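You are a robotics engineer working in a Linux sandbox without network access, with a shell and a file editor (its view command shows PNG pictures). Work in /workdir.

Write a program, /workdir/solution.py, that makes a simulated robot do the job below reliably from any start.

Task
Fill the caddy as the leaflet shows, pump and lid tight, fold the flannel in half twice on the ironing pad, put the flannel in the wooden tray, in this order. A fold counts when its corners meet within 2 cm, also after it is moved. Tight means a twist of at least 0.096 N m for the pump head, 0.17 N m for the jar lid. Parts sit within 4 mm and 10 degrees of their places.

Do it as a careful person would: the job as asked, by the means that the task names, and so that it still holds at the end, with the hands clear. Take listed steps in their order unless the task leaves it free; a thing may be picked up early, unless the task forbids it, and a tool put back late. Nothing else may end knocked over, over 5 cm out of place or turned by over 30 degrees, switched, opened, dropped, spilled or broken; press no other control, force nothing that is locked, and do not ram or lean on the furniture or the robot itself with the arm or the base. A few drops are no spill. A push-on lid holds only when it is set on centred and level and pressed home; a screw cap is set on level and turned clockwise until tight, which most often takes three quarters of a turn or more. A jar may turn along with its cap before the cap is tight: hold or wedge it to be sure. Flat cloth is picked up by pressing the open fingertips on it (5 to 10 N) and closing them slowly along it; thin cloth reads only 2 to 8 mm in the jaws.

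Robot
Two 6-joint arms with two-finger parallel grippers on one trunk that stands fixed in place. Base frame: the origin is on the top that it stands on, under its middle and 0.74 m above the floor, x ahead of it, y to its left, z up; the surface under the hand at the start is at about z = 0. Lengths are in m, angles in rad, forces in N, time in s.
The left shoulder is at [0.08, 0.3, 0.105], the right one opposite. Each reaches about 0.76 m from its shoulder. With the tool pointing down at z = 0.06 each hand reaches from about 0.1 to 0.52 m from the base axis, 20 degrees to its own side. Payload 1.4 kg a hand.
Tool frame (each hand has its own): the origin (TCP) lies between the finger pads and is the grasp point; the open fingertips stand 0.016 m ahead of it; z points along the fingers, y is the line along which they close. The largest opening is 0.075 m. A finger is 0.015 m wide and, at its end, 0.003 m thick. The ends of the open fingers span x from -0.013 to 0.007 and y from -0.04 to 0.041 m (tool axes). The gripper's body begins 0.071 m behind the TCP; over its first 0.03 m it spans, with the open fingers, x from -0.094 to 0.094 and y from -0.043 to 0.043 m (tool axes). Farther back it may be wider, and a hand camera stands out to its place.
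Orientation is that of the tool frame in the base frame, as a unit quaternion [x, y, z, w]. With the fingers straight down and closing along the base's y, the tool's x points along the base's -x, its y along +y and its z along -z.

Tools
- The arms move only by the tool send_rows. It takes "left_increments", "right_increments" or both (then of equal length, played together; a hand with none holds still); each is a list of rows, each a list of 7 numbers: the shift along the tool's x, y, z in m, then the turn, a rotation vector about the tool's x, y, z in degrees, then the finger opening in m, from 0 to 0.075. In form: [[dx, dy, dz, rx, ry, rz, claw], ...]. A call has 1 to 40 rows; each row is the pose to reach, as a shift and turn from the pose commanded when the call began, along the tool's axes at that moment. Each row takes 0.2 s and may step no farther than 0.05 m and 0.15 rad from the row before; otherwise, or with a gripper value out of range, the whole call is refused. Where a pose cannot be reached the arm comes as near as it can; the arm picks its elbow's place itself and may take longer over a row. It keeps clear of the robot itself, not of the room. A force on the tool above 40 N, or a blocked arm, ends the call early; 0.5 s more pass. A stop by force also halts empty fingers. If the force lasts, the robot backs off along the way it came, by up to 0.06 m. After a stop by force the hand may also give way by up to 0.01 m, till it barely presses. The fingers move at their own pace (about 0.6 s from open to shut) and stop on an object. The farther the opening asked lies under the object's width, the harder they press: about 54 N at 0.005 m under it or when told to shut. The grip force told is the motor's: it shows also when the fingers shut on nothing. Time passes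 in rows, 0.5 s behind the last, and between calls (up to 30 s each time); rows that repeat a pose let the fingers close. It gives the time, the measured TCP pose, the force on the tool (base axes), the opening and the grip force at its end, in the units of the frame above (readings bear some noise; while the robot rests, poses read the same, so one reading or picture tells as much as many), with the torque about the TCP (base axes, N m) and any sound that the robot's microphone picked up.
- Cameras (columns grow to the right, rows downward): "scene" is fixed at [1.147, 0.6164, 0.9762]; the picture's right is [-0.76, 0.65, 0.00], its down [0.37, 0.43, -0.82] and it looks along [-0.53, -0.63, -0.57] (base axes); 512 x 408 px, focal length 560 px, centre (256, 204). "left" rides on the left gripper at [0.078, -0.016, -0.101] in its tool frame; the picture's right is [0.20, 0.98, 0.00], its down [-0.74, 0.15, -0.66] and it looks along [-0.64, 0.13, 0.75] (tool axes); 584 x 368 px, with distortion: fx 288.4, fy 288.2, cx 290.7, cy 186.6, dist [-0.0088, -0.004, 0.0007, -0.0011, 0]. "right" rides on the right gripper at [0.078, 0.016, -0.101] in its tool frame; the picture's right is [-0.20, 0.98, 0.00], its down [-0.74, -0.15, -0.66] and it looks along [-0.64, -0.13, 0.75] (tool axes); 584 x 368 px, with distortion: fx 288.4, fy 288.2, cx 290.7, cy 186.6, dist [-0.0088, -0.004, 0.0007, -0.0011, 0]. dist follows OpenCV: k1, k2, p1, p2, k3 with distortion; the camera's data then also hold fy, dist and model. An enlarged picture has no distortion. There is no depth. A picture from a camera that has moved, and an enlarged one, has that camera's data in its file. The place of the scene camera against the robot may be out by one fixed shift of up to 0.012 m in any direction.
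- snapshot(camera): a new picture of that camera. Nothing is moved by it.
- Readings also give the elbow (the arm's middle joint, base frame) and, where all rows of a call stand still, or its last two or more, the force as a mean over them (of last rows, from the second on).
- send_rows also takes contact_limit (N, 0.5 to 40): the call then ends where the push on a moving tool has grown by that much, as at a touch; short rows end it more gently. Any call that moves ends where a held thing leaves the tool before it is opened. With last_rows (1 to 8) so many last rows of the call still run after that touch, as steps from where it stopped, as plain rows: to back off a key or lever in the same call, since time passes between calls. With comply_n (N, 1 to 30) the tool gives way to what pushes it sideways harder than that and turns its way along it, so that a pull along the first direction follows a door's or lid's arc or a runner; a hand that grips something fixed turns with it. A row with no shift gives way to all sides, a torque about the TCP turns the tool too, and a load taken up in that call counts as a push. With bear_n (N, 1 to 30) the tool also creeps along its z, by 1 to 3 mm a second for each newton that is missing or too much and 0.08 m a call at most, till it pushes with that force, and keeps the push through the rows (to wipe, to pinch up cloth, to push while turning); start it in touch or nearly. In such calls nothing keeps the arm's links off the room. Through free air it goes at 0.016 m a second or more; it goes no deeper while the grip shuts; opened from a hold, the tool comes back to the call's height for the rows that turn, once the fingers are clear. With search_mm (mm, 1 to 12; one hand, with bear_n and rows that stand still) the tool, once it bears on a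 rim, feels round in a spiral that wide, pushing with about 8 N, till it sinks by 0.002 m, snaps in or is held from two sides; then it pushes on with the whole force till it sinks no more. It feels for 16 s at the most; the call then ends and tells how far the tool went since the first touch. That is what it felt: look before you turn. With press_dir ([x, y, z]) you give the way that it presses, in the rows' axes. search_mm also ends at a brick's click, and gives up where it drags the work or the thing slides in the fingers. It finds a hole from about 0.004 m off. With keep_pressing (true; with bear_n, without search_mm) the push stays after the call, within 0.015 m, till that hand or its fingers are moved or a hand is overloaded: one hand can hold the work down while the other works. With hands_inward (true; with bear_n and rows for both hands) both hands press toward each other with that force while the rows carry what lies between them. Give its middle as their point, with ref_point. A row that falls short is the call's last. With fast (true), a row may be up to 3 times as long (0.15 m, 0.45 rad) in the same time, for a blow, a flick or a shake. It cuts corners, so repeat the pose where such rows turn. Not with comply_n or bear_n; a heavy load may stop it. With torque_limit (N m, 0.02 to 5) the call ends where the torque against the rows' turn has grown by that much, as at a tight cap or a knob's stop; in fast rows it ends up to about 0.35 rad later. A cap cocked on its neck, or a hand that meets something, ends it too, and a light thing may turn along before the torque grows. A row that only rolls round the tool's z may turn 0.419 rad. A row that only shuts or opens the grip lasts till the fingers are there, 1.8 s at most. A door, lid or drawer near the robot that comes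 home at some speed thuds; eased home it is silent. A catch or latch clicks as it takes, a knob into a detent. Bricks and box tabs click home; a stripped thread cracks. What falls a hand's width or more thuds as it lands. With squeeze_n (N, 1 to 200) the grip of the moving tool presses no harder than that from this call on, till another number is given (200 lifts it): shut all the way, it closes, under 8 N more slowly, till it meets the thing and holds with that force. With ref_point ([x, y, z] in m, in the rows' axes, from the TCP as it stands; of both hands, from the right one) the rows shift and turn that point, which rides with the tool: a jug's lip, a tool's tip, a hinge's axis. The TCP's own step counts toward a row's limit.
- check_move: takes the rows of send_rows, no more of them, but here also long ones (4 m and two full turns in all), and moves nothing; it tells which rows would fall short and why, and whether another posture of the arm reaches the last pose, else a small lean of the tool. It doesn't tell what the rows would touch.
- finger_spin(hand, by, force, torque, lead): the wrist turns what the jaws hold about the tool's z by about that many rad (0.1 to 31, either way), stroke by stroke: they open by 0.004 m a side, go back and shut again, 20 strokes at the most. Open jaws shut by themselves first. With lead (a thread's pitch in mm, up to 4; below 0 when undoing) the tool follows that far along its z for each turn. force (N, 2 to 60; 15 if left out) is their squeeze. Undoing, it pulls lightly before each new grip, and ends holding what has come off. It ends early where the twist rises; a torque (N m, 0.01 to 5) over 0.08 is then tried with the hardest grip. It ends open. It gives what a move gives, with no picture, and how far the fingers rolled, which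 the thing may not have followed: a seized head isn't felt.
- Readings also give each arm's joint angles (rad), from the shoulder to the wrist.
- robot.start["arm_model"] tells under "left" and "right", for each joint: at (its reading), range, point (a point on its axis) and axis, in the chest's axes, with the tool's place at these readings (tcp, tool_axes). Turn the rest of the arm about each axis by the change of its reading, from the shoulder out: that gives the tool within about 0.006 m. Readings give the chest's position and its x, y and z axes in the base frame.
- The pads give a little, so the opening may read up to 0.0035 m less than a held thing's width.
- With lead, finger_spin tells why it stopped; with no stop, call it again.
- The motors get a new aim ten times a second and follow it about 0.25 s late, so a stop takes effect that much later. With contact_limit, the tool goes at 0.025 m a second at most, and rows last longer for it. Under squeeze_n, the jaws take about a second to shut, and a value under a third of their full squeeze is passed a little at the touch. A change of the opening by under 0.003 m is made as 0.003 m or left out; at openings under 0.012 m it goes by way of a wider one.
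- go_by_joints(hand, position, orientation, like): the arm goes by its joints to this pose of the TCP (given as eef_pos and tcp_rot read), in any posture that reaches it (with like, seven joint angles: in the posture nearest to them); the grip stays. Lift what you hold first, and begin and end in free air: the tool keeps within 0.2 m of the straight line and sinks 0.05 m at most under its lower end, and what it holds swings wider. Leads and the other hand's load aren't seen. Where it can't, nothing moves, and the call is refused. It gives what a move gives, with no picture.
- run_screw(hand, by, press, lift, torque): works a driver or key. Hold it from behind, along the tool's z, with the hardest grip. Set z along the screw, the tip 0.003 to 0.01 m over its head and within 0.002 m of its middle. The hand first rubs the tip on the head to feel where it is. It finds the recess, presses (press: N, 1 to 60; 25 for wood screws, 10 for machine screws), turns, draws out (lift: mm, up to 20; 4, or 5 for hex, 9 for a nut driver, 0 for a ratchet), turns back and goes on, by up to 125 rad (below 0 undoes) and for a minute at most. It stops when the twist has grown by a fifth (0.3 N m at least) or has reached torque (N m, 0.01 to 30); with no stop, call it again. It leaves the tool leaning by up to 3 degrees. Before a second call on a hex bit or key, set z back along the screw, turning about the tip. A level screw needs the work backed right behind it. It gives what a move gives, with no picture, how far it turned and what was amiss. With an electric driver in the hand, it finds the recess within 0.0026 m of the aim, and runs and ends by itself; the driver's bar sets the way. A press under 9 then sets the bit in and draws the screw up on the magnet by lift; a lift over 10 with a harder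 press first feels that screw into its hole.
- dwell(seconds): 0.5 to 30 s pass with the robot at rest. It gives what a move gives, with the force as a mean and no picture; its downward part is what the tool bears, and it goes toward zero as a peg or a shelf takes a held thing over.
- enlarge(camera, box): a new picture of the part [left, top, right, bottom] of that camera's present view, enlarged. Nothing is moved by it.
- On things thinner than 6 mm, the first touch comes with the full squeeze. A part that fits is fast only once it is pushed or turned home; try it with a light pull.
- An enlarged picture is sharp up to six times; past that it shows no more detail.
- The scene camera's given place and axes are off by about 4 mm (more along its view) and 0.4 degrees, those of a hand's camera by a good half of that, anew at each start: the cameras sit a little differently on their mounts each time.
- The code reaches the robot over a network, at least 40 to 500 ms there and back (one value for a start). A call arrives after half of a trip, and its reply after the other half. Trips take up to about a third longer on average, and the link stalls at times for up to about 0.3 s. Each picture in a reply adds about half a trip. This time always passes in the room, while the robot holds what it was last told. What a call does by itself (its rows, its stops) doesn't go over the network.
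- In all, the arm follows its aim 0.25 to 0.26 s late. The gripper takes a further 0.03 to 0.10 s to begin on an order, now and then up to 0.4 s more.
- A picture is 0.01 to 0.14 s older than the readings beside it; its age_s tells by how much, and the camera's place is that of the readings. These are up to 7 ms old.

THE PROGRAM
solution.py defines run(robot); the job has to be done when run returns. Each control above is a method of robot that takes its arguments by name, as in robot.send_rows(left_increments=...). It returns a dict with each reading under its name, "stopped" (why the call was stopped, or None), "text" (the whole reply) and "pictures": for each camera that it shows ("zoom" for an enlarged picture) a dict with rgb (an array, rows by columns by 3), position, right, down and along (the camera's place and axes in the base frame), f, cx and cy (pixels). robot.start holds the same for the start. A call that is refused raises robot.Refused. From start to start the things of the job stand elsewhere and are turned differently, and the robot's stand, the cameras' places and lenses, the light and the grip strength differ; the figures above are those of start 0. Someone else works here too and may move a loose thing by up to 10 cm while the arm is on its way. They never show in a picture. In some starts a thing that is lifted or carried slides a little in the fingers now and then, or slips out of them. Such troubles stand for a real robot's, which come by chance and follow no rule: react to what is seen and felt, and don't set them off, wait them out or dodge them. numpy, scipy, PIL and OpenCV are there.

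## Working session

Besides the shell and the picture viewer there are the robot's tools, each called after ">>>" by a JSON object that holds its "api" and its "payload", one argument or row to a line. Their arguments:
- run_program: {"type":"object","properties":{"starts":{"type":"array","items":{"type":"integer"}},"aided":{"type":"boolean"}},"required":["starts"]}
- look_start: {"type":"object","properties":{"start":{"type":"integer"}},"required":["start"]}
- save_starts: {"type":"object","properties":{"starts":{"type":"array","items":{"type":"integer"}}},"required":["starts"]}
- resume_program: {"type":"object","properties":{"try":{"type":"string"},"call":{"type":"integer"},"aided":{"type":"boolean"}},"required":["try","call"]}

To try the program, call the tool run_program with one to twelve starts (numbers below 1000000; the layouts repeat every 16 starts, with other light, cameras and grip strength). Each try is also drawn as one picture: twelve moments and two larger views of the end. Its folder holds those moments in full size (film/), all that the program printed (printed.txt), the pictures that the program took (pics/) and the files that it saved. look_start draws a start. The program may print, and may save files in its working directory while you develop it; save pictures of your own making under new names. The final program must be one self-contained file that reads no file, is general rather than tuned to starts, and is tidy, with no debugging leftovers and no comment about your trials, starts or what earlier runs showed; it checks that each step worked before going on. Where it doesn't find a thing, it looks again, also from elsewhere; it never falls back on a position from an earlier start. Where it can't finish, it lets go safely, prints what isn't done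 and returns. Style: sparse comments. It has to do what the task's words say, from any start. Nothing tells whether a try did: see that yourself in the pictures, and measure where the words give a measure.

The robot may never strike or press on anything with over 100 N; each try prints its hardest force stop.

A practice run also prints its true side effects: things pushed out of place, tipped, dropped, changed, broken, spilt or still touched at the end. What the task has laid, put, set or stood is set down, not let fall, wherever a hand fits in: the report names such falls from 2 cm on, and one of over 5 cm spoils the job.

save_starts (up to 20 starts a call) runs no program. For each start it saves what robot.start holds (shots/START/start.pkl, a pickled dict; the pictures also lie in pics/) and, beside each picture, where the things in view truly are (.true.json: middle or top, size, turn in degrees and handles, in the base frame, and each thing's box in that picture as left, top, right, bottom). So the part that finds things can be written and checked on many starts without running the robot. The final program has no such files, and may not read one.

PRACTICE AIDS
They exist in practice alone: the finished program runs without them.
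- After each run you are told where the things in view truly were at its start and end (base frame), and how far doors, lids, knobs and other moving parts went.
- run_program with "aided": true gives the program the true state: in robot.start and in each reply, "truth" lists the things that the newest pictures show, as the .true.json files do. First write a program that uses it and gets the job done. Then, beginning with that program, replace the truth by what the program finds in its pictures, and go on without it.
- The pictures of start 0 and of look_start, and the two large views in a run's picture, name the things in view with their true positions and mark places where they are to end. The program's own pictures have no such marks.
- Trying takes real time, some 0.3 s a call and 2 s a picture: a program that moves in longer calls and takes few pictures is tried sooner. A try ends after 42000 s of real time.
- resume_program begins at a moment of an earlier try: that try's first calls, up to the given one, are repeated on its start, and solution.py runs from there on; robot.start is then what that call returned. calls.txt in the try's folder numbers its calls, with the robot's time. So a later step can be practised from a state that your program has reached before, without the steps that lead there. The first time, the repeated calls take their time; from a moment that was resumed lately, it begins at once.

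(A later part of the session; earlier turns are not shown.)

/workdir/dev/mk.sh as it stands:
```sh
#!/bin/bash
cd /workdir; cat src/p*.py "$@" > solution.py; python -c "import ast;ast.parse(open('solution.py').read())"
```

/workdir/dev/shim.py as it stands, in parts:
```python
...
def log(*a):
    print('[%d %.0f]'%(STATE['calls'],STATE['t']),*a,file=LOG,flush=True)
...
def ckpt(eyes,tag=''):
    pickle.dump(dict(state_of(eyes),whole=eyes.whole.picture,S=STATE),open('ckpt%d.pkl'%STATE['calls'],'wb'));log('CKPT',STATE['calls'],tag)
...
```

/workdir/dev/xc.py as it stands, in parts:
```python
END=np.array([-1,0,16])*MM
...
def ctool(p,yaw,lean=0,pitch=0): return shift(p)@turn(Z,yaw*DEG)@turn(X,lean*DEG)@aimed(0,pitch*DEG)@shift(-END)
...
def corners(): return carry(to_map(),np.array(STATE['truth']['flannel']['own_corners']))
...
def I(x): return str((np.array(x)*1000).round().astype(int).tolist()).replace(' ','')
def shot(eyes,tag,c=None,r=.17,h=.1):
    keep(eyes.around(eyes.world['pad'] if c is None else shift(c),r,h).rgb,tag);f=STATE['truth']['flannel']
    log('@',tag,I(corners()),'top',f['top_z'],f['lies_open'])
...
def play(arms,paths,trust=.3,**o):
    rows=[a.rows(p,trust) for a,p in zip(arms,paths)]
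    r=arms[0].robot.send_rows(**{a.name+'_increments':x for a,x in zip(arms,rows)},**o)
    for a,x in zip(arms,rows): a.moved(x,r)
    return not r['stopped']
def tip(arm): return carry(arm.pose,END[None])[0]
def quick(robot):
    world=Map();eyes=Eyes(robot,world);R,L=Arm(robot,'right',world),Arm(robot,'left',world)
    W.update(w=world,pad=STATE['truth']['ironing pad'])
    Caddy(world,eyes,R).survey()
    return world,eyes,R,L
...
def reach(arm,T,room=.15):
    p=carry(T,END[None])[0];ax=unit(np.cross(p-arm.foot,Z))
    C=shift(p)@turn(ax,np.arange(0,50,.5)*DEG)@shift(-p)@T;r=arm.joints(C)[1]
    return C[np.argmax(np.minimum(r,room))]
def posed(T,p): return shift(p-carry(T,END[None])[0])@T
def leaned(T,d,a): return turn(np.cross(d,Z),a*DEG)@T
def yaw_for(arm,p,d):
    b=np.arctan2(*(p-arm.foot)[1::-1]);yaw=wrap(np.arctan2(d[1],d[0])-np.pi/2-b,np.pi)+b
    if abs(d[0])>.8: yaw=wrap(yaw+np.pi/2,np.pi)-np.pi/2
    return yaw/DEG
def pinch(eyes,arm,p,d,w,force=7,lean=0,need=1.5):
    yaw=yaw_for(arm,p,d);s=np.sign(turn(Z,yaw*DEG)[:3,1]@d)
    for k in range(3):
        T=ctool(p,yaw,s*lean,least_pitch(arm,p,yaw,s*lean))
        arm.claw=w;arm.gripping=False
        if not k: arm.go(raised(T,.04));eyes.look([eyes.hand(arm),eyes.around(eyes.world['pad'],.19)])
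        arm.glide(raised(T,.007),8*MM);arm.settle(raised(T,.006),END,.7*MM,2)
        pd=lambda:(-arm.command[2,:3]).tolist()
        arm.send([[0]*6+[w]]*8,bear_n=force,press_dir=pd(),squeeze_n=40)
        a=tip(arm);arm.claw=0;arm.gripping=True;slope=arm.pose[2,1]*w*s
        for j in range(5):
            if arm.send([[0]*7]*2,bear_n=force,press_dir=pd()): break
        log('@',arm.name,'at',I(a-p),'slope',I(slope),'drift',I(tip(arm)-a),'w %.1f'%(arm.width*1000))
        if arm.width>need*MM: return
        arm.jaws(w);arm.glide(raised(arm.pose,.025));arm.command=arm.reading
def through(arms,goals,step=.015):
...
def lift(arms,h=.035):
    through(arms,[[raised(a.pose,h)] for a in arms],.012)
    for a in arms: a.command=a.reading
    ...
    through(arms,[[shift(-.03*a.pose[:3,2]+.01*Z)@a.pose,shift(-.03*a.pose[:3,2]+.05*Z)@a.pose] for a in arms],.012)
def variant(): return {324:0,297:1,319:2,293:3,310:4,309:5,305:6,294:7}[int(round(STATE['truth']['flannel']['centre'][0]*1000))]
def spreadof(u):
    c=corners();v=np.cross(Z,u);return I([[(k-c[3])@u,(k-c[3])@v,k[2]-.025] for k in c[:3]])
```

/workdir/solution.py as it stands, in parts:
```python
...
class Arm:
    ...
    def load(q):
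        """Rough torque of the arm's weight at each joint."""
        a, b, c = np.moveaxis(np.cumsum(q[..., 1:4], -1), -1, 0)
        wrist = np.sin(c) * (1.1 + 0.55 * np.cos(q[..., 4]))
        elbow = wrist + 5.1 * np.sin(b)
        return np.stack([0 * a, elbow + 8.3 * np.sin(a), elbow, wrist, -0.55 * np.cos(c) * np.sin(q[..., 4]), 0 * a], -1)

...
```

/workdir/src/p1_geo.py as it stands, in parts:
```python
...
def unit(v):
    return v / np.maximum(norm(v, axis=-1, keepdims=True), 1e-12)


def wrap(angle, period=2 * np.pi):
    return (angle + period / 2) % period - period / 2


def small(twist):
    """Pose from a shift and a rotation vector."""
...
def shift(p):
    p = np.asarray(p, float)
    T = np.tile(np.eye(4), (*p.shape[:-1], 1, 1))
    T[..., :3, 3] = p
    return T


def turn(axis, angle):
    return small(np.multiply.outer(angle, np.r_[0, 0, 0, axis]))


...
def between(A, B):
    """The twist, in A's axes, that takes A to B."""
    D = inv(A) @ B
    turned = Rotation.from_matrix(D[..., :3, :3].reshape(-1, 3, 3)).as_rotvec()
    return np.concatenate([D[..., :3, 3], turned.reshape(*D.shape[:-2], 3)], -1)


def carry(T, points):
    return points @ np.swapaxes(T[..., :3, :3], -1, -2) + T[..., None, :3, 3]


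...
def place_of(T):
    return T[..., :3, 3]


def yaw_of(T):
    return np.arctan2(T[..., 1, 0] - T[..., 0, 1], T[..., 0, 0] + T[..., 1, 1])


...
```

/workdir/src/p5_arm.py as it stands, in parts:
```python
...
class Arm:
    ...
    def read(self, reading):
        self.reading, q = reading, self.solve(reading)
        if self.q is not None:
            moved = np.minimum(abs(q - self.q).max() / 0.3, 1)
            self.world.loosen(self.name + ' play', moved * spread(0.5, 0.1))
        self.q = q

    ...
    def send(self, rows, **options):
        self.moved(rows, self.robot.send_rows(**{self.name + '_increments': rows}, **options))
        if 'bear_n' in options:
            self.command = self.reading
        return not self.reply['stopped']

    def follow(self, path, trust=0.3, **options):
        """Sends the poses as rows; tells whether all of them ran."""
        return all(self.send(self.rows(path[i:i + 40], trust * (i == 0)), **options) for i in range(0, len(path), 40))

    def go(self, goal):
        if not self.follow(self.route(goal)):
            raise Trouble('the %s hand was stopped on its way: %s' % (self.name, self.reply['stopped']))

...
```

```bash
cd /workdir; ls runs; ls runs/015_start5 runs/015_start5/pics; grep '@' runs/015_start5/log.txt | cut -c1-220; cat runs/015_start5/printed.txt | head -20
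```

```text
002_start3
003_start3
004_start3
005_start0
005_start2
005_start8
005_start9
006_start2
007_start16
007_start17
007_start18
007_start20
007_start22
007_start25
007_start26
007_start28
007_start30
007_start31
008_start2
009_start1
009_start3
010_start3
011_start1
012_start1
013_start1
014_start0
014_start1
014_start2
014_start3
015_start0
015_start1
015_start2
015_start3
015_start4
015_start5
016_start0
016_start1
016_start2
016_start3
016_start4
016_start5
runs/015_start5:
calls.txt
ckpt21.pkl
ckpt36.pkl
film
film.png
log.txt
look001.jpg
look001.pkl
look002.jpg
look002.pkl
look003.jpg
look003.pkl
look004.jpg
look004.pkl
pics
printed.txt
shots.jpg
solution.py

runs/015_start5/pics:
000_left.json
000_left.png
000_right.json
000_right.png
000_scene.json
000_scene.png
001_zoom.json
001_zoom.png
004_right.json
004_right.png
005_zoom.json
005_zoom.png
013_left.json
013_left.png
014_zoom.json
014_zoom.png
021_zoom.json
021_zoom.png
028_zoom.json
028_zoom.png
030_right.json
030_right.png
032_zoom.json
032_zoom.png
038_zoom.json
038_zoom.png
041_zoom.json
041_zoom.png
046_zoom.json
046_zoom.png
047_right.json
047_right.png
049_right.json
049_right.png
050_zoom.json
050_zoom.png
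057_zoom.json
057_zoom.png
059_zoom.json
059_zoom.png
066_zoom.json
066_zoom.png
right z 25 [-20.  -1.   2.] w 11.2
left z 26 [-19.  -6.   1.] w 17.4
pinched V5 [[420,-376,32],[407,-128,24],[172,-115,25],[191,-396,25]] top 0.042 0.93
held [0.053 0.052] [0.008 0.006]
tips [ 0.2421 -0.3752  0.0367] [ 0.2252 -0.1311  0.0345] 0.0053 0.0047
fold1 [[186,-396,29],[176,-129,43],[171,-115,25],[191,-396,25]] top 0.043 0.53
right z 28 [  3. -25.   0.] w 16.1
pinch2 [[184,-393,29],[189,-146,49],[186,-136,27],[190,-393,25]] top 0.057 0.47
held 0.06571625959513108
apex [[184,-394,29],[192,-222,121],[182,-229,97],[190,-394,25]] top 0.139 0.31
[ 0.2399 -0.3221  0.0469] 0.0077
fold2 [[183,-393,30],[192,-398,34],[185,-377,44],[190,-394,25]] top 0.063 0.28
right z 29 [  2. -27.   3.] w 31.0
pinch3 [[182,-396,30],[191,-401,34],[184,-380,44],[189,-396,25]] top 0.073 0.21
up [[179,-332,29],[190,-340,31],[182,-331,60],[186,-331,25]] top 0.147 0.14
tray [[217,67,8],[218,60,12],[215,84,30],[239,95,7]] top 0.04 0.28
```

View /workdir/runs/015_start5/shots.jpg

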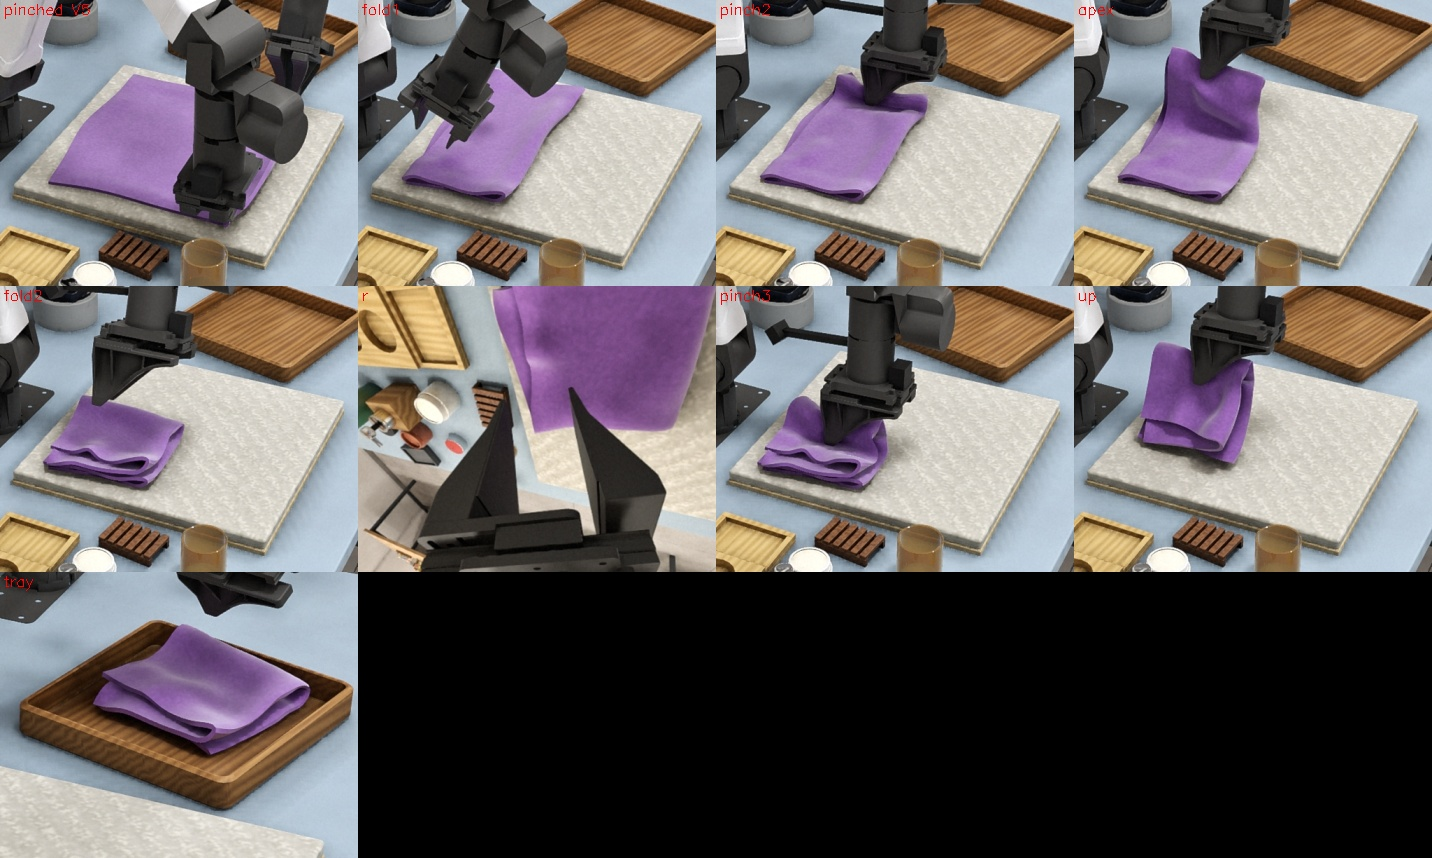

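```bash
cd /workdir; sed -n '/^END=np.array/,$p' runs/015_start5/solution.py; python - <<'E'
import json,glob
for s in range(16):
    d=json.load(open('/workdir/shots/%d/pics/000_scene.true.json'%s))
    T={t['name']:t for t in (d if isinstance(d,list) else d['things'])}
    j=json.load(open('/workdir/shots/%d/pics/000_scene.json'%s))
    print(s,T['flannel']['centre'],T['ironing pad']['yaw'],T.get('wooden tray',{}).get('top'),T.get('wooden tray',{}).get('yaw'),[round(x,2) for x in j['position']])
E
```

```text
END=np.array([-1,0,16])*MM
SHOTS=[]
def ctool(p,yaw,lean=0,pitch=0): return shift(p)@turn(Z,yaw*DEG)@turn(X,lean*DEG)@aimed(0,pitch*DEG)@shift(-END)
def corners(): return np.array(STATE['truth']['flannel']['own_corners'])
def keep(rgb,tag):
    im=cv2.resize(rgb[:,:,::-1],(358,286),interpolation=cv2.INTER_AREA);cv2.putText(im,tag,(3,14),0,0.5,(0,0,255),1);SHOTS.append(im)
    cv2.imwrite('shots.jpg',sheet(SHOTS,4))
def shot(eyes,tag,c=None,r=.17,h=.1):
    keep(eyes.around(eyes.world['pad'] if c is None else shift(c),r,h).rgb,tag);f=STATE['truth']['flannel']
    print(tag,str((corners()*1000).round().astype(int).tolist()).replace(' ',''),'top',f['top_z'],f['lies_open'])
def hshot(eyes,arm,tag):
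    keep(eyes.hand(arm).rgb[:,60:520],tag)
def play(arms,paths,trust=.3,**o):
    rows=[a.rows(p,trust) for a,p in zip(arms,paths)]
    r=arms[0].robot.send_rows(**{a.name+'_increments':x for a,x in zip(arms,rows)},**o)
    for a,x in zip(arms,rows): a.moved(x,r)
    return not r['stopped']
def tip(arm): return carry(arm.pose,END[None])[0]
def pinch(eyes,arm,T,w,force=7,sq=40,go=True):
    arm.claw=w;arm.gripping=False
    if go: arm.go(raised(T,.04))
    eyes.look([eyes.hand(arm),eyes.around(eyes.world['pad'],.19)])
    arm.glide(raised(T,.008),6*MM);arm.settle(raised(T,.008),END,MM,2)
    pd=lambda:(-arm.command[2,:3]).tolist()
    arm.send([[0]*6+[w]]*6,bear_n=force,press_dir=pd(),squeeze_n=sq)
    a=tip(arm);hshot(eyes,arm,'pressed')
    arm.claw=0;arm.gripping=True
    for _ in range(5):
        if arm.send([[0]*7]*3,bear_n=force,press_dir=pd()): break
    print(arm.name,'tip',((a-carry(T,END[None])[0])*1000).round(1),((tip(arm)-a)*1000).round(1),'w %.1f'%(arm.width*1000));hshot(eyes,arm,'shut')
def arc(A,B,h,n=20):
    a,b=carry(A,END[None])[0],carry(B,END[None])[0];t=np.linspace(0,1,n+1)[1:];s=t*.6+.4*(1-np.cos(np.pi*t))/2
    T=A@small(np.outer(s,between(A,B)))
    p=a+np.outer(s,b-a)+np.outer(h*(.5*np.sin(np.pi*s)+.5*(1-abs(2*s-1))),Z)
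    return shift(p-carry(T,END[None])[:,0])@T
def quick(robot):
    world=Map();eyes=Eyes(robot,world);R,L=Arm(robot,'right',world),Arm(robot,'left',world)
    P=truth_poses(list(STATE['truth'].values()))
    for n,T in P.items():
        if n!='pump': world.set(n,T,spread((1,1,.03),(.02,.02,1)))
    views=[eyes.bench(),View(R.reply['pictures']['right'],R.lens)]
    world.fit(views,world.align(views[1]))
    return world,eyes,R,L
def least_pitch(arm,p,yaw,lean=0,room=.3):
    for pitch in range(0,46,2):
        for s in (1,-1):
            if arm.joints(ctool(p,yaw,lean,s*pitch))[1]>room: return s*pitch
    return 45
def pinch2(eyes,arm,edge,inward,w,out,force=7,lean=0,stay=0):
    "edge point, inward direction"
    yaw=wrap(np.arctan2(inward[1],inward[0])-np.pi/2-arm.q[0]*0-np.arctan2(edge[1]-arm.foot[1],edge[0]-arm.foot[0]),np.pi)+np.arctan2(edge[1]-arm.foot[1],edge[0]-arm.foot[0])
    if abs(inward[0])>.8: yaw=wrap(yaw+np.pi/2,np.pi)-np.pi/2
    s=np.sign(turn(Z,yaw)[:3,1]@inward);yaw/=DEG
    for k in range(4):
        p=edge+inward*(w/2-out)
        T=ctool(p,yaw,s*lean,least_pitch(arm,p,yaw,s*lean))
        arm.claw=w;arm.gripping=False
        if not k: arm.go(raised(T,.04));eyes.look([eyes.hand(arm),eyes.around(eyes.world['pad'],.19)])
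        arm.glide(raised(T,.008),8*MM);arm.settle(raised(T,.008),END,MM,1)
        pd=lambda:(-arm.command[2,:3]).tolist()
        arm.send([[0]*6+[w]]*8,bear_n=force,press_dir=pd(),squeeze_n=40)
        a=tip(arm);arm.claw=0;arm.gripping=True
        d=(arm.command[:3,:3].T@inward*stay*w/2).tolist()
        for j in range(5):
            if arm.send([[x*min(i/3,1)*(j==0) for x in d]+[0]*4 for i in range(1,5)],bear_n=force,press_dir=pd()): break
        print(arm.name,'z %.0f'%(a[2]*1000),((tip(arm)-a)*1000).round(),'w %.1f'%(arm.width*1000))
        if arm.width>1.5*MM: return yaw,s
        arm.jaws(w);arm.glide(raised(arm.pose,.02))
    return yaw,s
def drop(eyes,arms,d,tag):
    for a in arms: a.claw=.04;a.gripping=False
    play(arms,[[a.pose]*3 for a in arms])
    play(arms,[[shift(k*(.012*Z+.003*d))@a.pose for k in range(1,6)] for a in arms])
def experiment(robot):
    world,eyes,R,L=quick(robot)
    c=corners();c[:,2]=.026
    V={324:0,297:1,319:2,293:3,310:4,309:5}[int(round(STATE['truth']['flannel']['centre'][0]*1000))]
    u=unit(c[0]-c[3]);v=unit(c[1]-c[0]);stay=V%2
    yr,sr=pinch2(eyes,R,c[0]+.015*v,-u,.06,.005,stay=stay,lean=2);yl,sl=pinch2(eyes,L,c[1]-.015*v,-u,.06,.005,stay=stay,lean=2);shot(eyes,'pinched V%d'%V)
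    c=corners();c[:,2]=.036
    held=[.282-(tip(R)-c[3])@u,.282-(tip(L)-c[2])@u];side=[(tip(R)-c[0])@v,(tip(L)-c[1])@v];print('held',np.round(held,3),np.round(side,3))
    p=[c[3]+held[0]*u+.015*v,c[2]+held[1]*u-.015*v]
    B=[ctool(q,y,20*s,least_pitch(a,q,y,20*s)) for a,q,y,s in zip((R,L),p,(yr,yl),(sr,sl))]
    slack=np.outer(np.sin(np.linspace(0,np.pi,21)[1:])*.008,v)
    home=L.pose
    play((R,L),[shift(s*slack)@arc(a.pose,e,.1) for a,e,s in zip((R,L),B,(1,-1))])
    print('tips',tip(R),tip(L),R.width,L.width)
    drop(eyes,(R,L),-u,'');L.go(ctool([.25,.3,.12],0));shot(eyes,'fold1');ckpt(eyes)
    c=corners();c[:,2]=.031;u=unit(np.cross(c[2]-c[3],Z));v=np.cross(Z,u)
    if V//2==1: a,b,d=(c[0]+c[3])/2,(c[1]+c[2])/2,v
    else: a,b,d=(c[1]+c[2])/2,(c[0]+c[3])/2,-v
    off=(.07,.07,.055)[V//2]
    y,s=pinch2(eyes,R,a+off*u,d,.07,.005,force=9,lean=4,stay=stay);shot(eyes,'pinch2')
    c=corners();c[:,2]=.044;b=(c[1]+c[2])/2 if V//2==1 else (c[0]+c[3])/2
    held=.282-(b-tip(R))@d;print('held',held);q=b+off*u-held*d
    path=arc(R.pose,ctool(q,y,20*s,0),.085)
    R.follow(path[:10]);shot(eyes,'apex');R.follow(path[10:]);print(tip(R),R.width)
    drop(eyes,(R,),d,'');shot(eyes,'fold2');hshot(eyes,R,'r');ckpt(eyes)
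    mid=np.array(STATE['truth']['flannel']['centre']);log(STATE['truth']['flannel']);mid[2]=.04
    y,s=pinch2(eyes,R,mid+.073*v,-v,.075,.005,force=10,lean=7,stay=stay);shot(eyes,'pinch3')
    R.glide(shift([0,.03,.09])@R.pose,.015);shot(eyes,'up')
    tray=place_of(world['tray']);bear=np.arctan2(tray[1]+.3,tray[0]-.06);t=yaw_of(world['tray']);t=bear+wrap(t-bear,np.pi/2);f=turn(Z,t)[:3,0]
    y2=y+wrap(t-np.arctan2(v[1],v[0]))/DEG
    A=ctool(tray-.06*f+.14*Z,y2,-25*s);B=ctool(tray+.025*f+.035*Z,y2,-25*s)
    R.glide(A,.015);R.glide(B,.01);drop(eyes,(R,),f,'');shot(eyes,'tray',tray,.12,.03)
0 [0.324, -0.249, 0.025] 92.0 [0.231, 0.061, 0.005] 82.0 [1.15, 0.62, 0.98]
1 [0.297, -0.3, 0.025] 95.0 [0.23, 0.028, 0.005] 89.0 [0.75, -0.87, 0.91]
2 [0.319, -0.263, 0.025] 91.0 [0.23, 0.053, 0.005] 79.0 [0.75, -1.39, 0.94]
3 [0.293, -0.262, 0.025] 90.0 [0.255, 0.064, 0.005] 81.0 [0.95, -1.06, 0.6]
4 [0.31, -0.254, 0.025] 88.0 [0.363, 0.072, 0.005] 78.0 [1.32, -1.23, 0.54]
5 [0.309, -0.246, 0.025] 91.0 [0.295, 0.084, 0.005] 77.0 [0.77, -1.4, 0.86]
6 [0.305, -0.259, 0.025] 90.0 [0.304, 0.09, 0.005] 118.0 [0.96, -0.84, 0.89]
7 [0.294, -0.261, 0.025] 91.0 [0.348, 0.072, 0.005] 123.0 [0.93, -0.84, 0.89]
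8 [0.331, -0.259, 0.025] 90.0 [0.367, 0.056, 0.005] 73.0 [1.2, 0.62, 1.0]
9 [0.312, -0.304, 0.025] 94.0 [0.19, 0.039, 0.005] 94.0 [0.72, -0.85, 0.94]
10 [0.322, -0.287, 0.025] 90.0 [0.339, 0.036, 0.005] 94.0 [0.75, 0.28, 1.03]
11 [0.331, -0.239, 0.025] 88.0 [0.266, 0.085, 0.005] 79.0 [0.74, -0.8, 1.01]
12 [0.309, -0.305, 0.025] 91.0 [0.226, 0.045, 0.005] 119.0 [0.93, -1.03, 0.7]
13 [0.327, -0.246, 0.025] 89.0 [0.328, 0.091, 0.005] 60.0 [1.18, -1.18, 0.93]
14 [0.329, -0.242, 0.025] 92.0 [0.28, 0.1, 0.005] 70.0 [1.41, 0.65, 0.65]
15 [0.299, -0.311, 0.025] 92.0 [0.211, 0.019, 0.005] 111.0 [0.85, -0.9, 0.94]
```

```bash
cd /workdir; python - <<'E'
import re
s=open('dev/xc.py').read()
s=s.replace("def pinch(eyes,arm,p,d,w,force=7,lean=0,need=1.5):","def pinch(eyes,arm,p,d,w,force=7,lean=0,need=1.5,stay=0):")
s=s.replace("""            if arm.send([[0]*7]*2,bear_n=force,press_dir=pd()): break
""","""            e=arm.command[:3,:3].T@d*stay*w/2*(j==0)
            if arm.send([(e*min(i/3,1)).tolist()+[0]*4 for i in range(1,5)],bear_n=force,press_dir=pd()): break
""")
s=re.sub(r"def variant\(\).*","""def variant():
    C=np.array([[324,-249],[297,-300],[319,-263],[293,-262],[310,-254],[309,-246],[305,-259],[294,-261],[331,-259],[312,-304],[322,-287],[331,-239],[309,-305],[327,-246],[329,-242],[299,-311]])
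    return int(norm(C-np.array(STATE['truth']['flannel']['centre'][:2])*1000,axis=1).argmin())
def arc(A,B,h,n=20):
    a,b=carry(A,END[None])[0],carry(B,END[None])[0];t=np.linspace(0,1,n+1)[1:];s=t*.6+.4*(1-np.cos(np.pi*t))/2
    T=A@small(np.outer(s,between(A,B)))
    p=a+np.outer(s,b-a)+np.outer(h*(.5*np.sin(np.pi*s)+.5*(1-abs(2*s-1))),Z)
    return shift(p-carry(T,END[None])[:,0])@T
def rise(arms,d,w=.04,n=5):
    for a in arms: a.claw=w;a.gripping=False
    play(arms,[[a.pose]*3 for a in arms])
    play(arms,[[reach(a,shift(k*(.012*Z+.003*d))@a.pose) for k in range(1,n+1)] for a in arms])
def worst():
    c=corners()[:,:2];return '%.0f'%(1000*norm(c[:,None]-c,axis=-1).max())""",s)
open('dev/xc.py','w').write(s)
E
cat > dev/x4.py <<'E'
def fold1(eyes,R,L,lean=20,out=.003):
    c=corners();c[:,2]=.026
    u=unit(c[0]-c[3]+c[1]-c[2]);v=np.cross(Z,u);A=(R,L)
    pinch(eyes,R,c[0]+.015*v-.025*u,-u,.06,stay=1,lean=2);pinch(eyes,L,c[1]-.015*v-.025*u,-u,.06,stay=1,lean=2);shot(eyes,'pinched')
    c=corners();c[:,2]=.037;T0=[a.pose for a in A]
    held=[.282-(tip(R)-c[3])@u,.282-(tip(L)-c[2])@u];side=[(tip(R)-c[0])@v,(tip(L)-c[1])@v];log('@ held',I(held),I(side))
    p=[c[3]+held[0]*u+(.015-out)*v,c[2]+held[1]*u-(.015-out)*v]
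    through(A,[[shift(-.02*u+.025*Z+s*.003*v)@a.pose] for a,s in zip(A,(1,-1))],.012)
    for a in A: a.command=a.reading
    B=[ctool(q,yaw_for(a,q,u),0,0) for a,q in zip(A,p)]
    B=[reach(a,posed(leaned(b,-u,lean),q),.3) for a,b,q in zip(A,B,p)]
    slack=np.outer(np.sin(np.linspace(0.3,np.pi,20))*.007,v)
    play(A,[[reach(a,T) for T in shift(s*slack)@arc(a.pose,e,.085)] for a,e,s in zip(A,B,(1,-1))])
    log('@ tips',I([tip(a)-q for a,q in zip(A,p)]),I([R.width,L.width]))
    rise(A,-u);L.go(ctool([.25,.3,.12],0));shot(eyes,'fold1');ckpt(eyes)
    c=corners();log('@ FOLD1',I([[(c[i]-c[j])@u,(c[i]-c[j])@v,(c[i]-c[j])[2]] for i,j in((0,3),(1,2))]))
def fold2(eyes,R,off,w=.07,lean=20,extra=0):
    c=corners();c[:,2]=.031;u=unit(np.cross(c[2]-c[3],Z));v=np.cross(Z,u)
    a=c[2]+u*((c[1]-c[2])@u)/2
    pinch(eyes,R,a+off*u-(w/2-.005)*v,-v,w,9,4,stay=1);shot(eyes,'pinch2 %d'%(off*1000))
    c=corners();c[:,2]=.046;b=c[3]+u*((c[0]-c[3])@u)/2
    held=.282-(tip(R)-b)@v;log('@ held',I([held,(tip(R)-a)@u]));q=b+off*u+(held+extra)*v
    through((R,),[[shift(-.02*v+.025*Z)@R.pose]],.012);R.command=R.reading
    B=posed(leaned(ctool(q,yaw_for(R,q,v)),-v,lean),q)
    path=[reach(R,T) for T in arc(R.pose,B,.07)]
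    R.follow(path[:10]);shot(eyes,'apex');R.follow(path[10:]);log('@ tip',I(tip(R)-q),I(R.width));shot(eyes,'laid')
    rise((R,),-v);shot(eyes,'fold2');log('@ FOLD2',spreadof(u),worst());ckpt(eyes)
    return u,v
def carry_off(eyes,R,u,v,off,out,diag=0,w=.075,high=.03):
    world=eyes.world;c=corners();k=c.mean(0);k[2]=.042
    d=unit(v+diag*u);edge=k+off*u+v*min((c-k)@v)*.5
    pinch(eyes,R,edge+(w/2-out)*d,d,w,10,7*(out>0),stay=1);shot(eyes,'pinch3');log('@ pinched',spreadof(u))
    T=R.pose;p=tip(R);mid=k+.072*u+.072*v;A=(R,);lift(A,.04)
    tray=place_of(world['tray']);spin=turn(Z,wrap(yaw_of(world['tray'])-np.arctan2(v[1],v[0]),np.pi/2));f=spin[:3,:3]@d
    q=tray*[1,1,0]+spin[:3,:3]@((p-mid)*[1,1,0]);B=leaned(spin@ctool(p,yaw_for(R,p,d)),-f,-0)
    through(A,[[posed(T,p*[1,1,0]+.14*Z),posed(B,q+.04*f+.14*Z)]],.025);shot(eyes,'over',tray,.14,.1)
    through(A,[[posed(B,q+.025*f+.08*Z),posed(B,q+high*Z)]],.012);shot(eyes,'in',tray,.12,.03);log('@ in',spreadof(spin[:3,:3]@u))
    rise(A,0*f,.06);shot(eyes,'tray',tray,.12,.03);log('@ TRAY',spreadof(spin[:3,:3]@u),worst())
def experiment(robot):
    world,eyes,R,L=quick(robot);V=variant()
    fold1(eyes,R,L,(20,35)[V%2])
    u,v=fold2(eyes,R,(.025,.04,.055)[V%3])
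    carry_off(eyes,R,u,v,*[(.03,.005),(.055,.005),(.003,-.01,1),(.035,-.012)][V//3])
E
dev/mk.sh dev/devutil.py dev/shim.py dev/xc.py dev/x4.py
```

```text
(no output)
```

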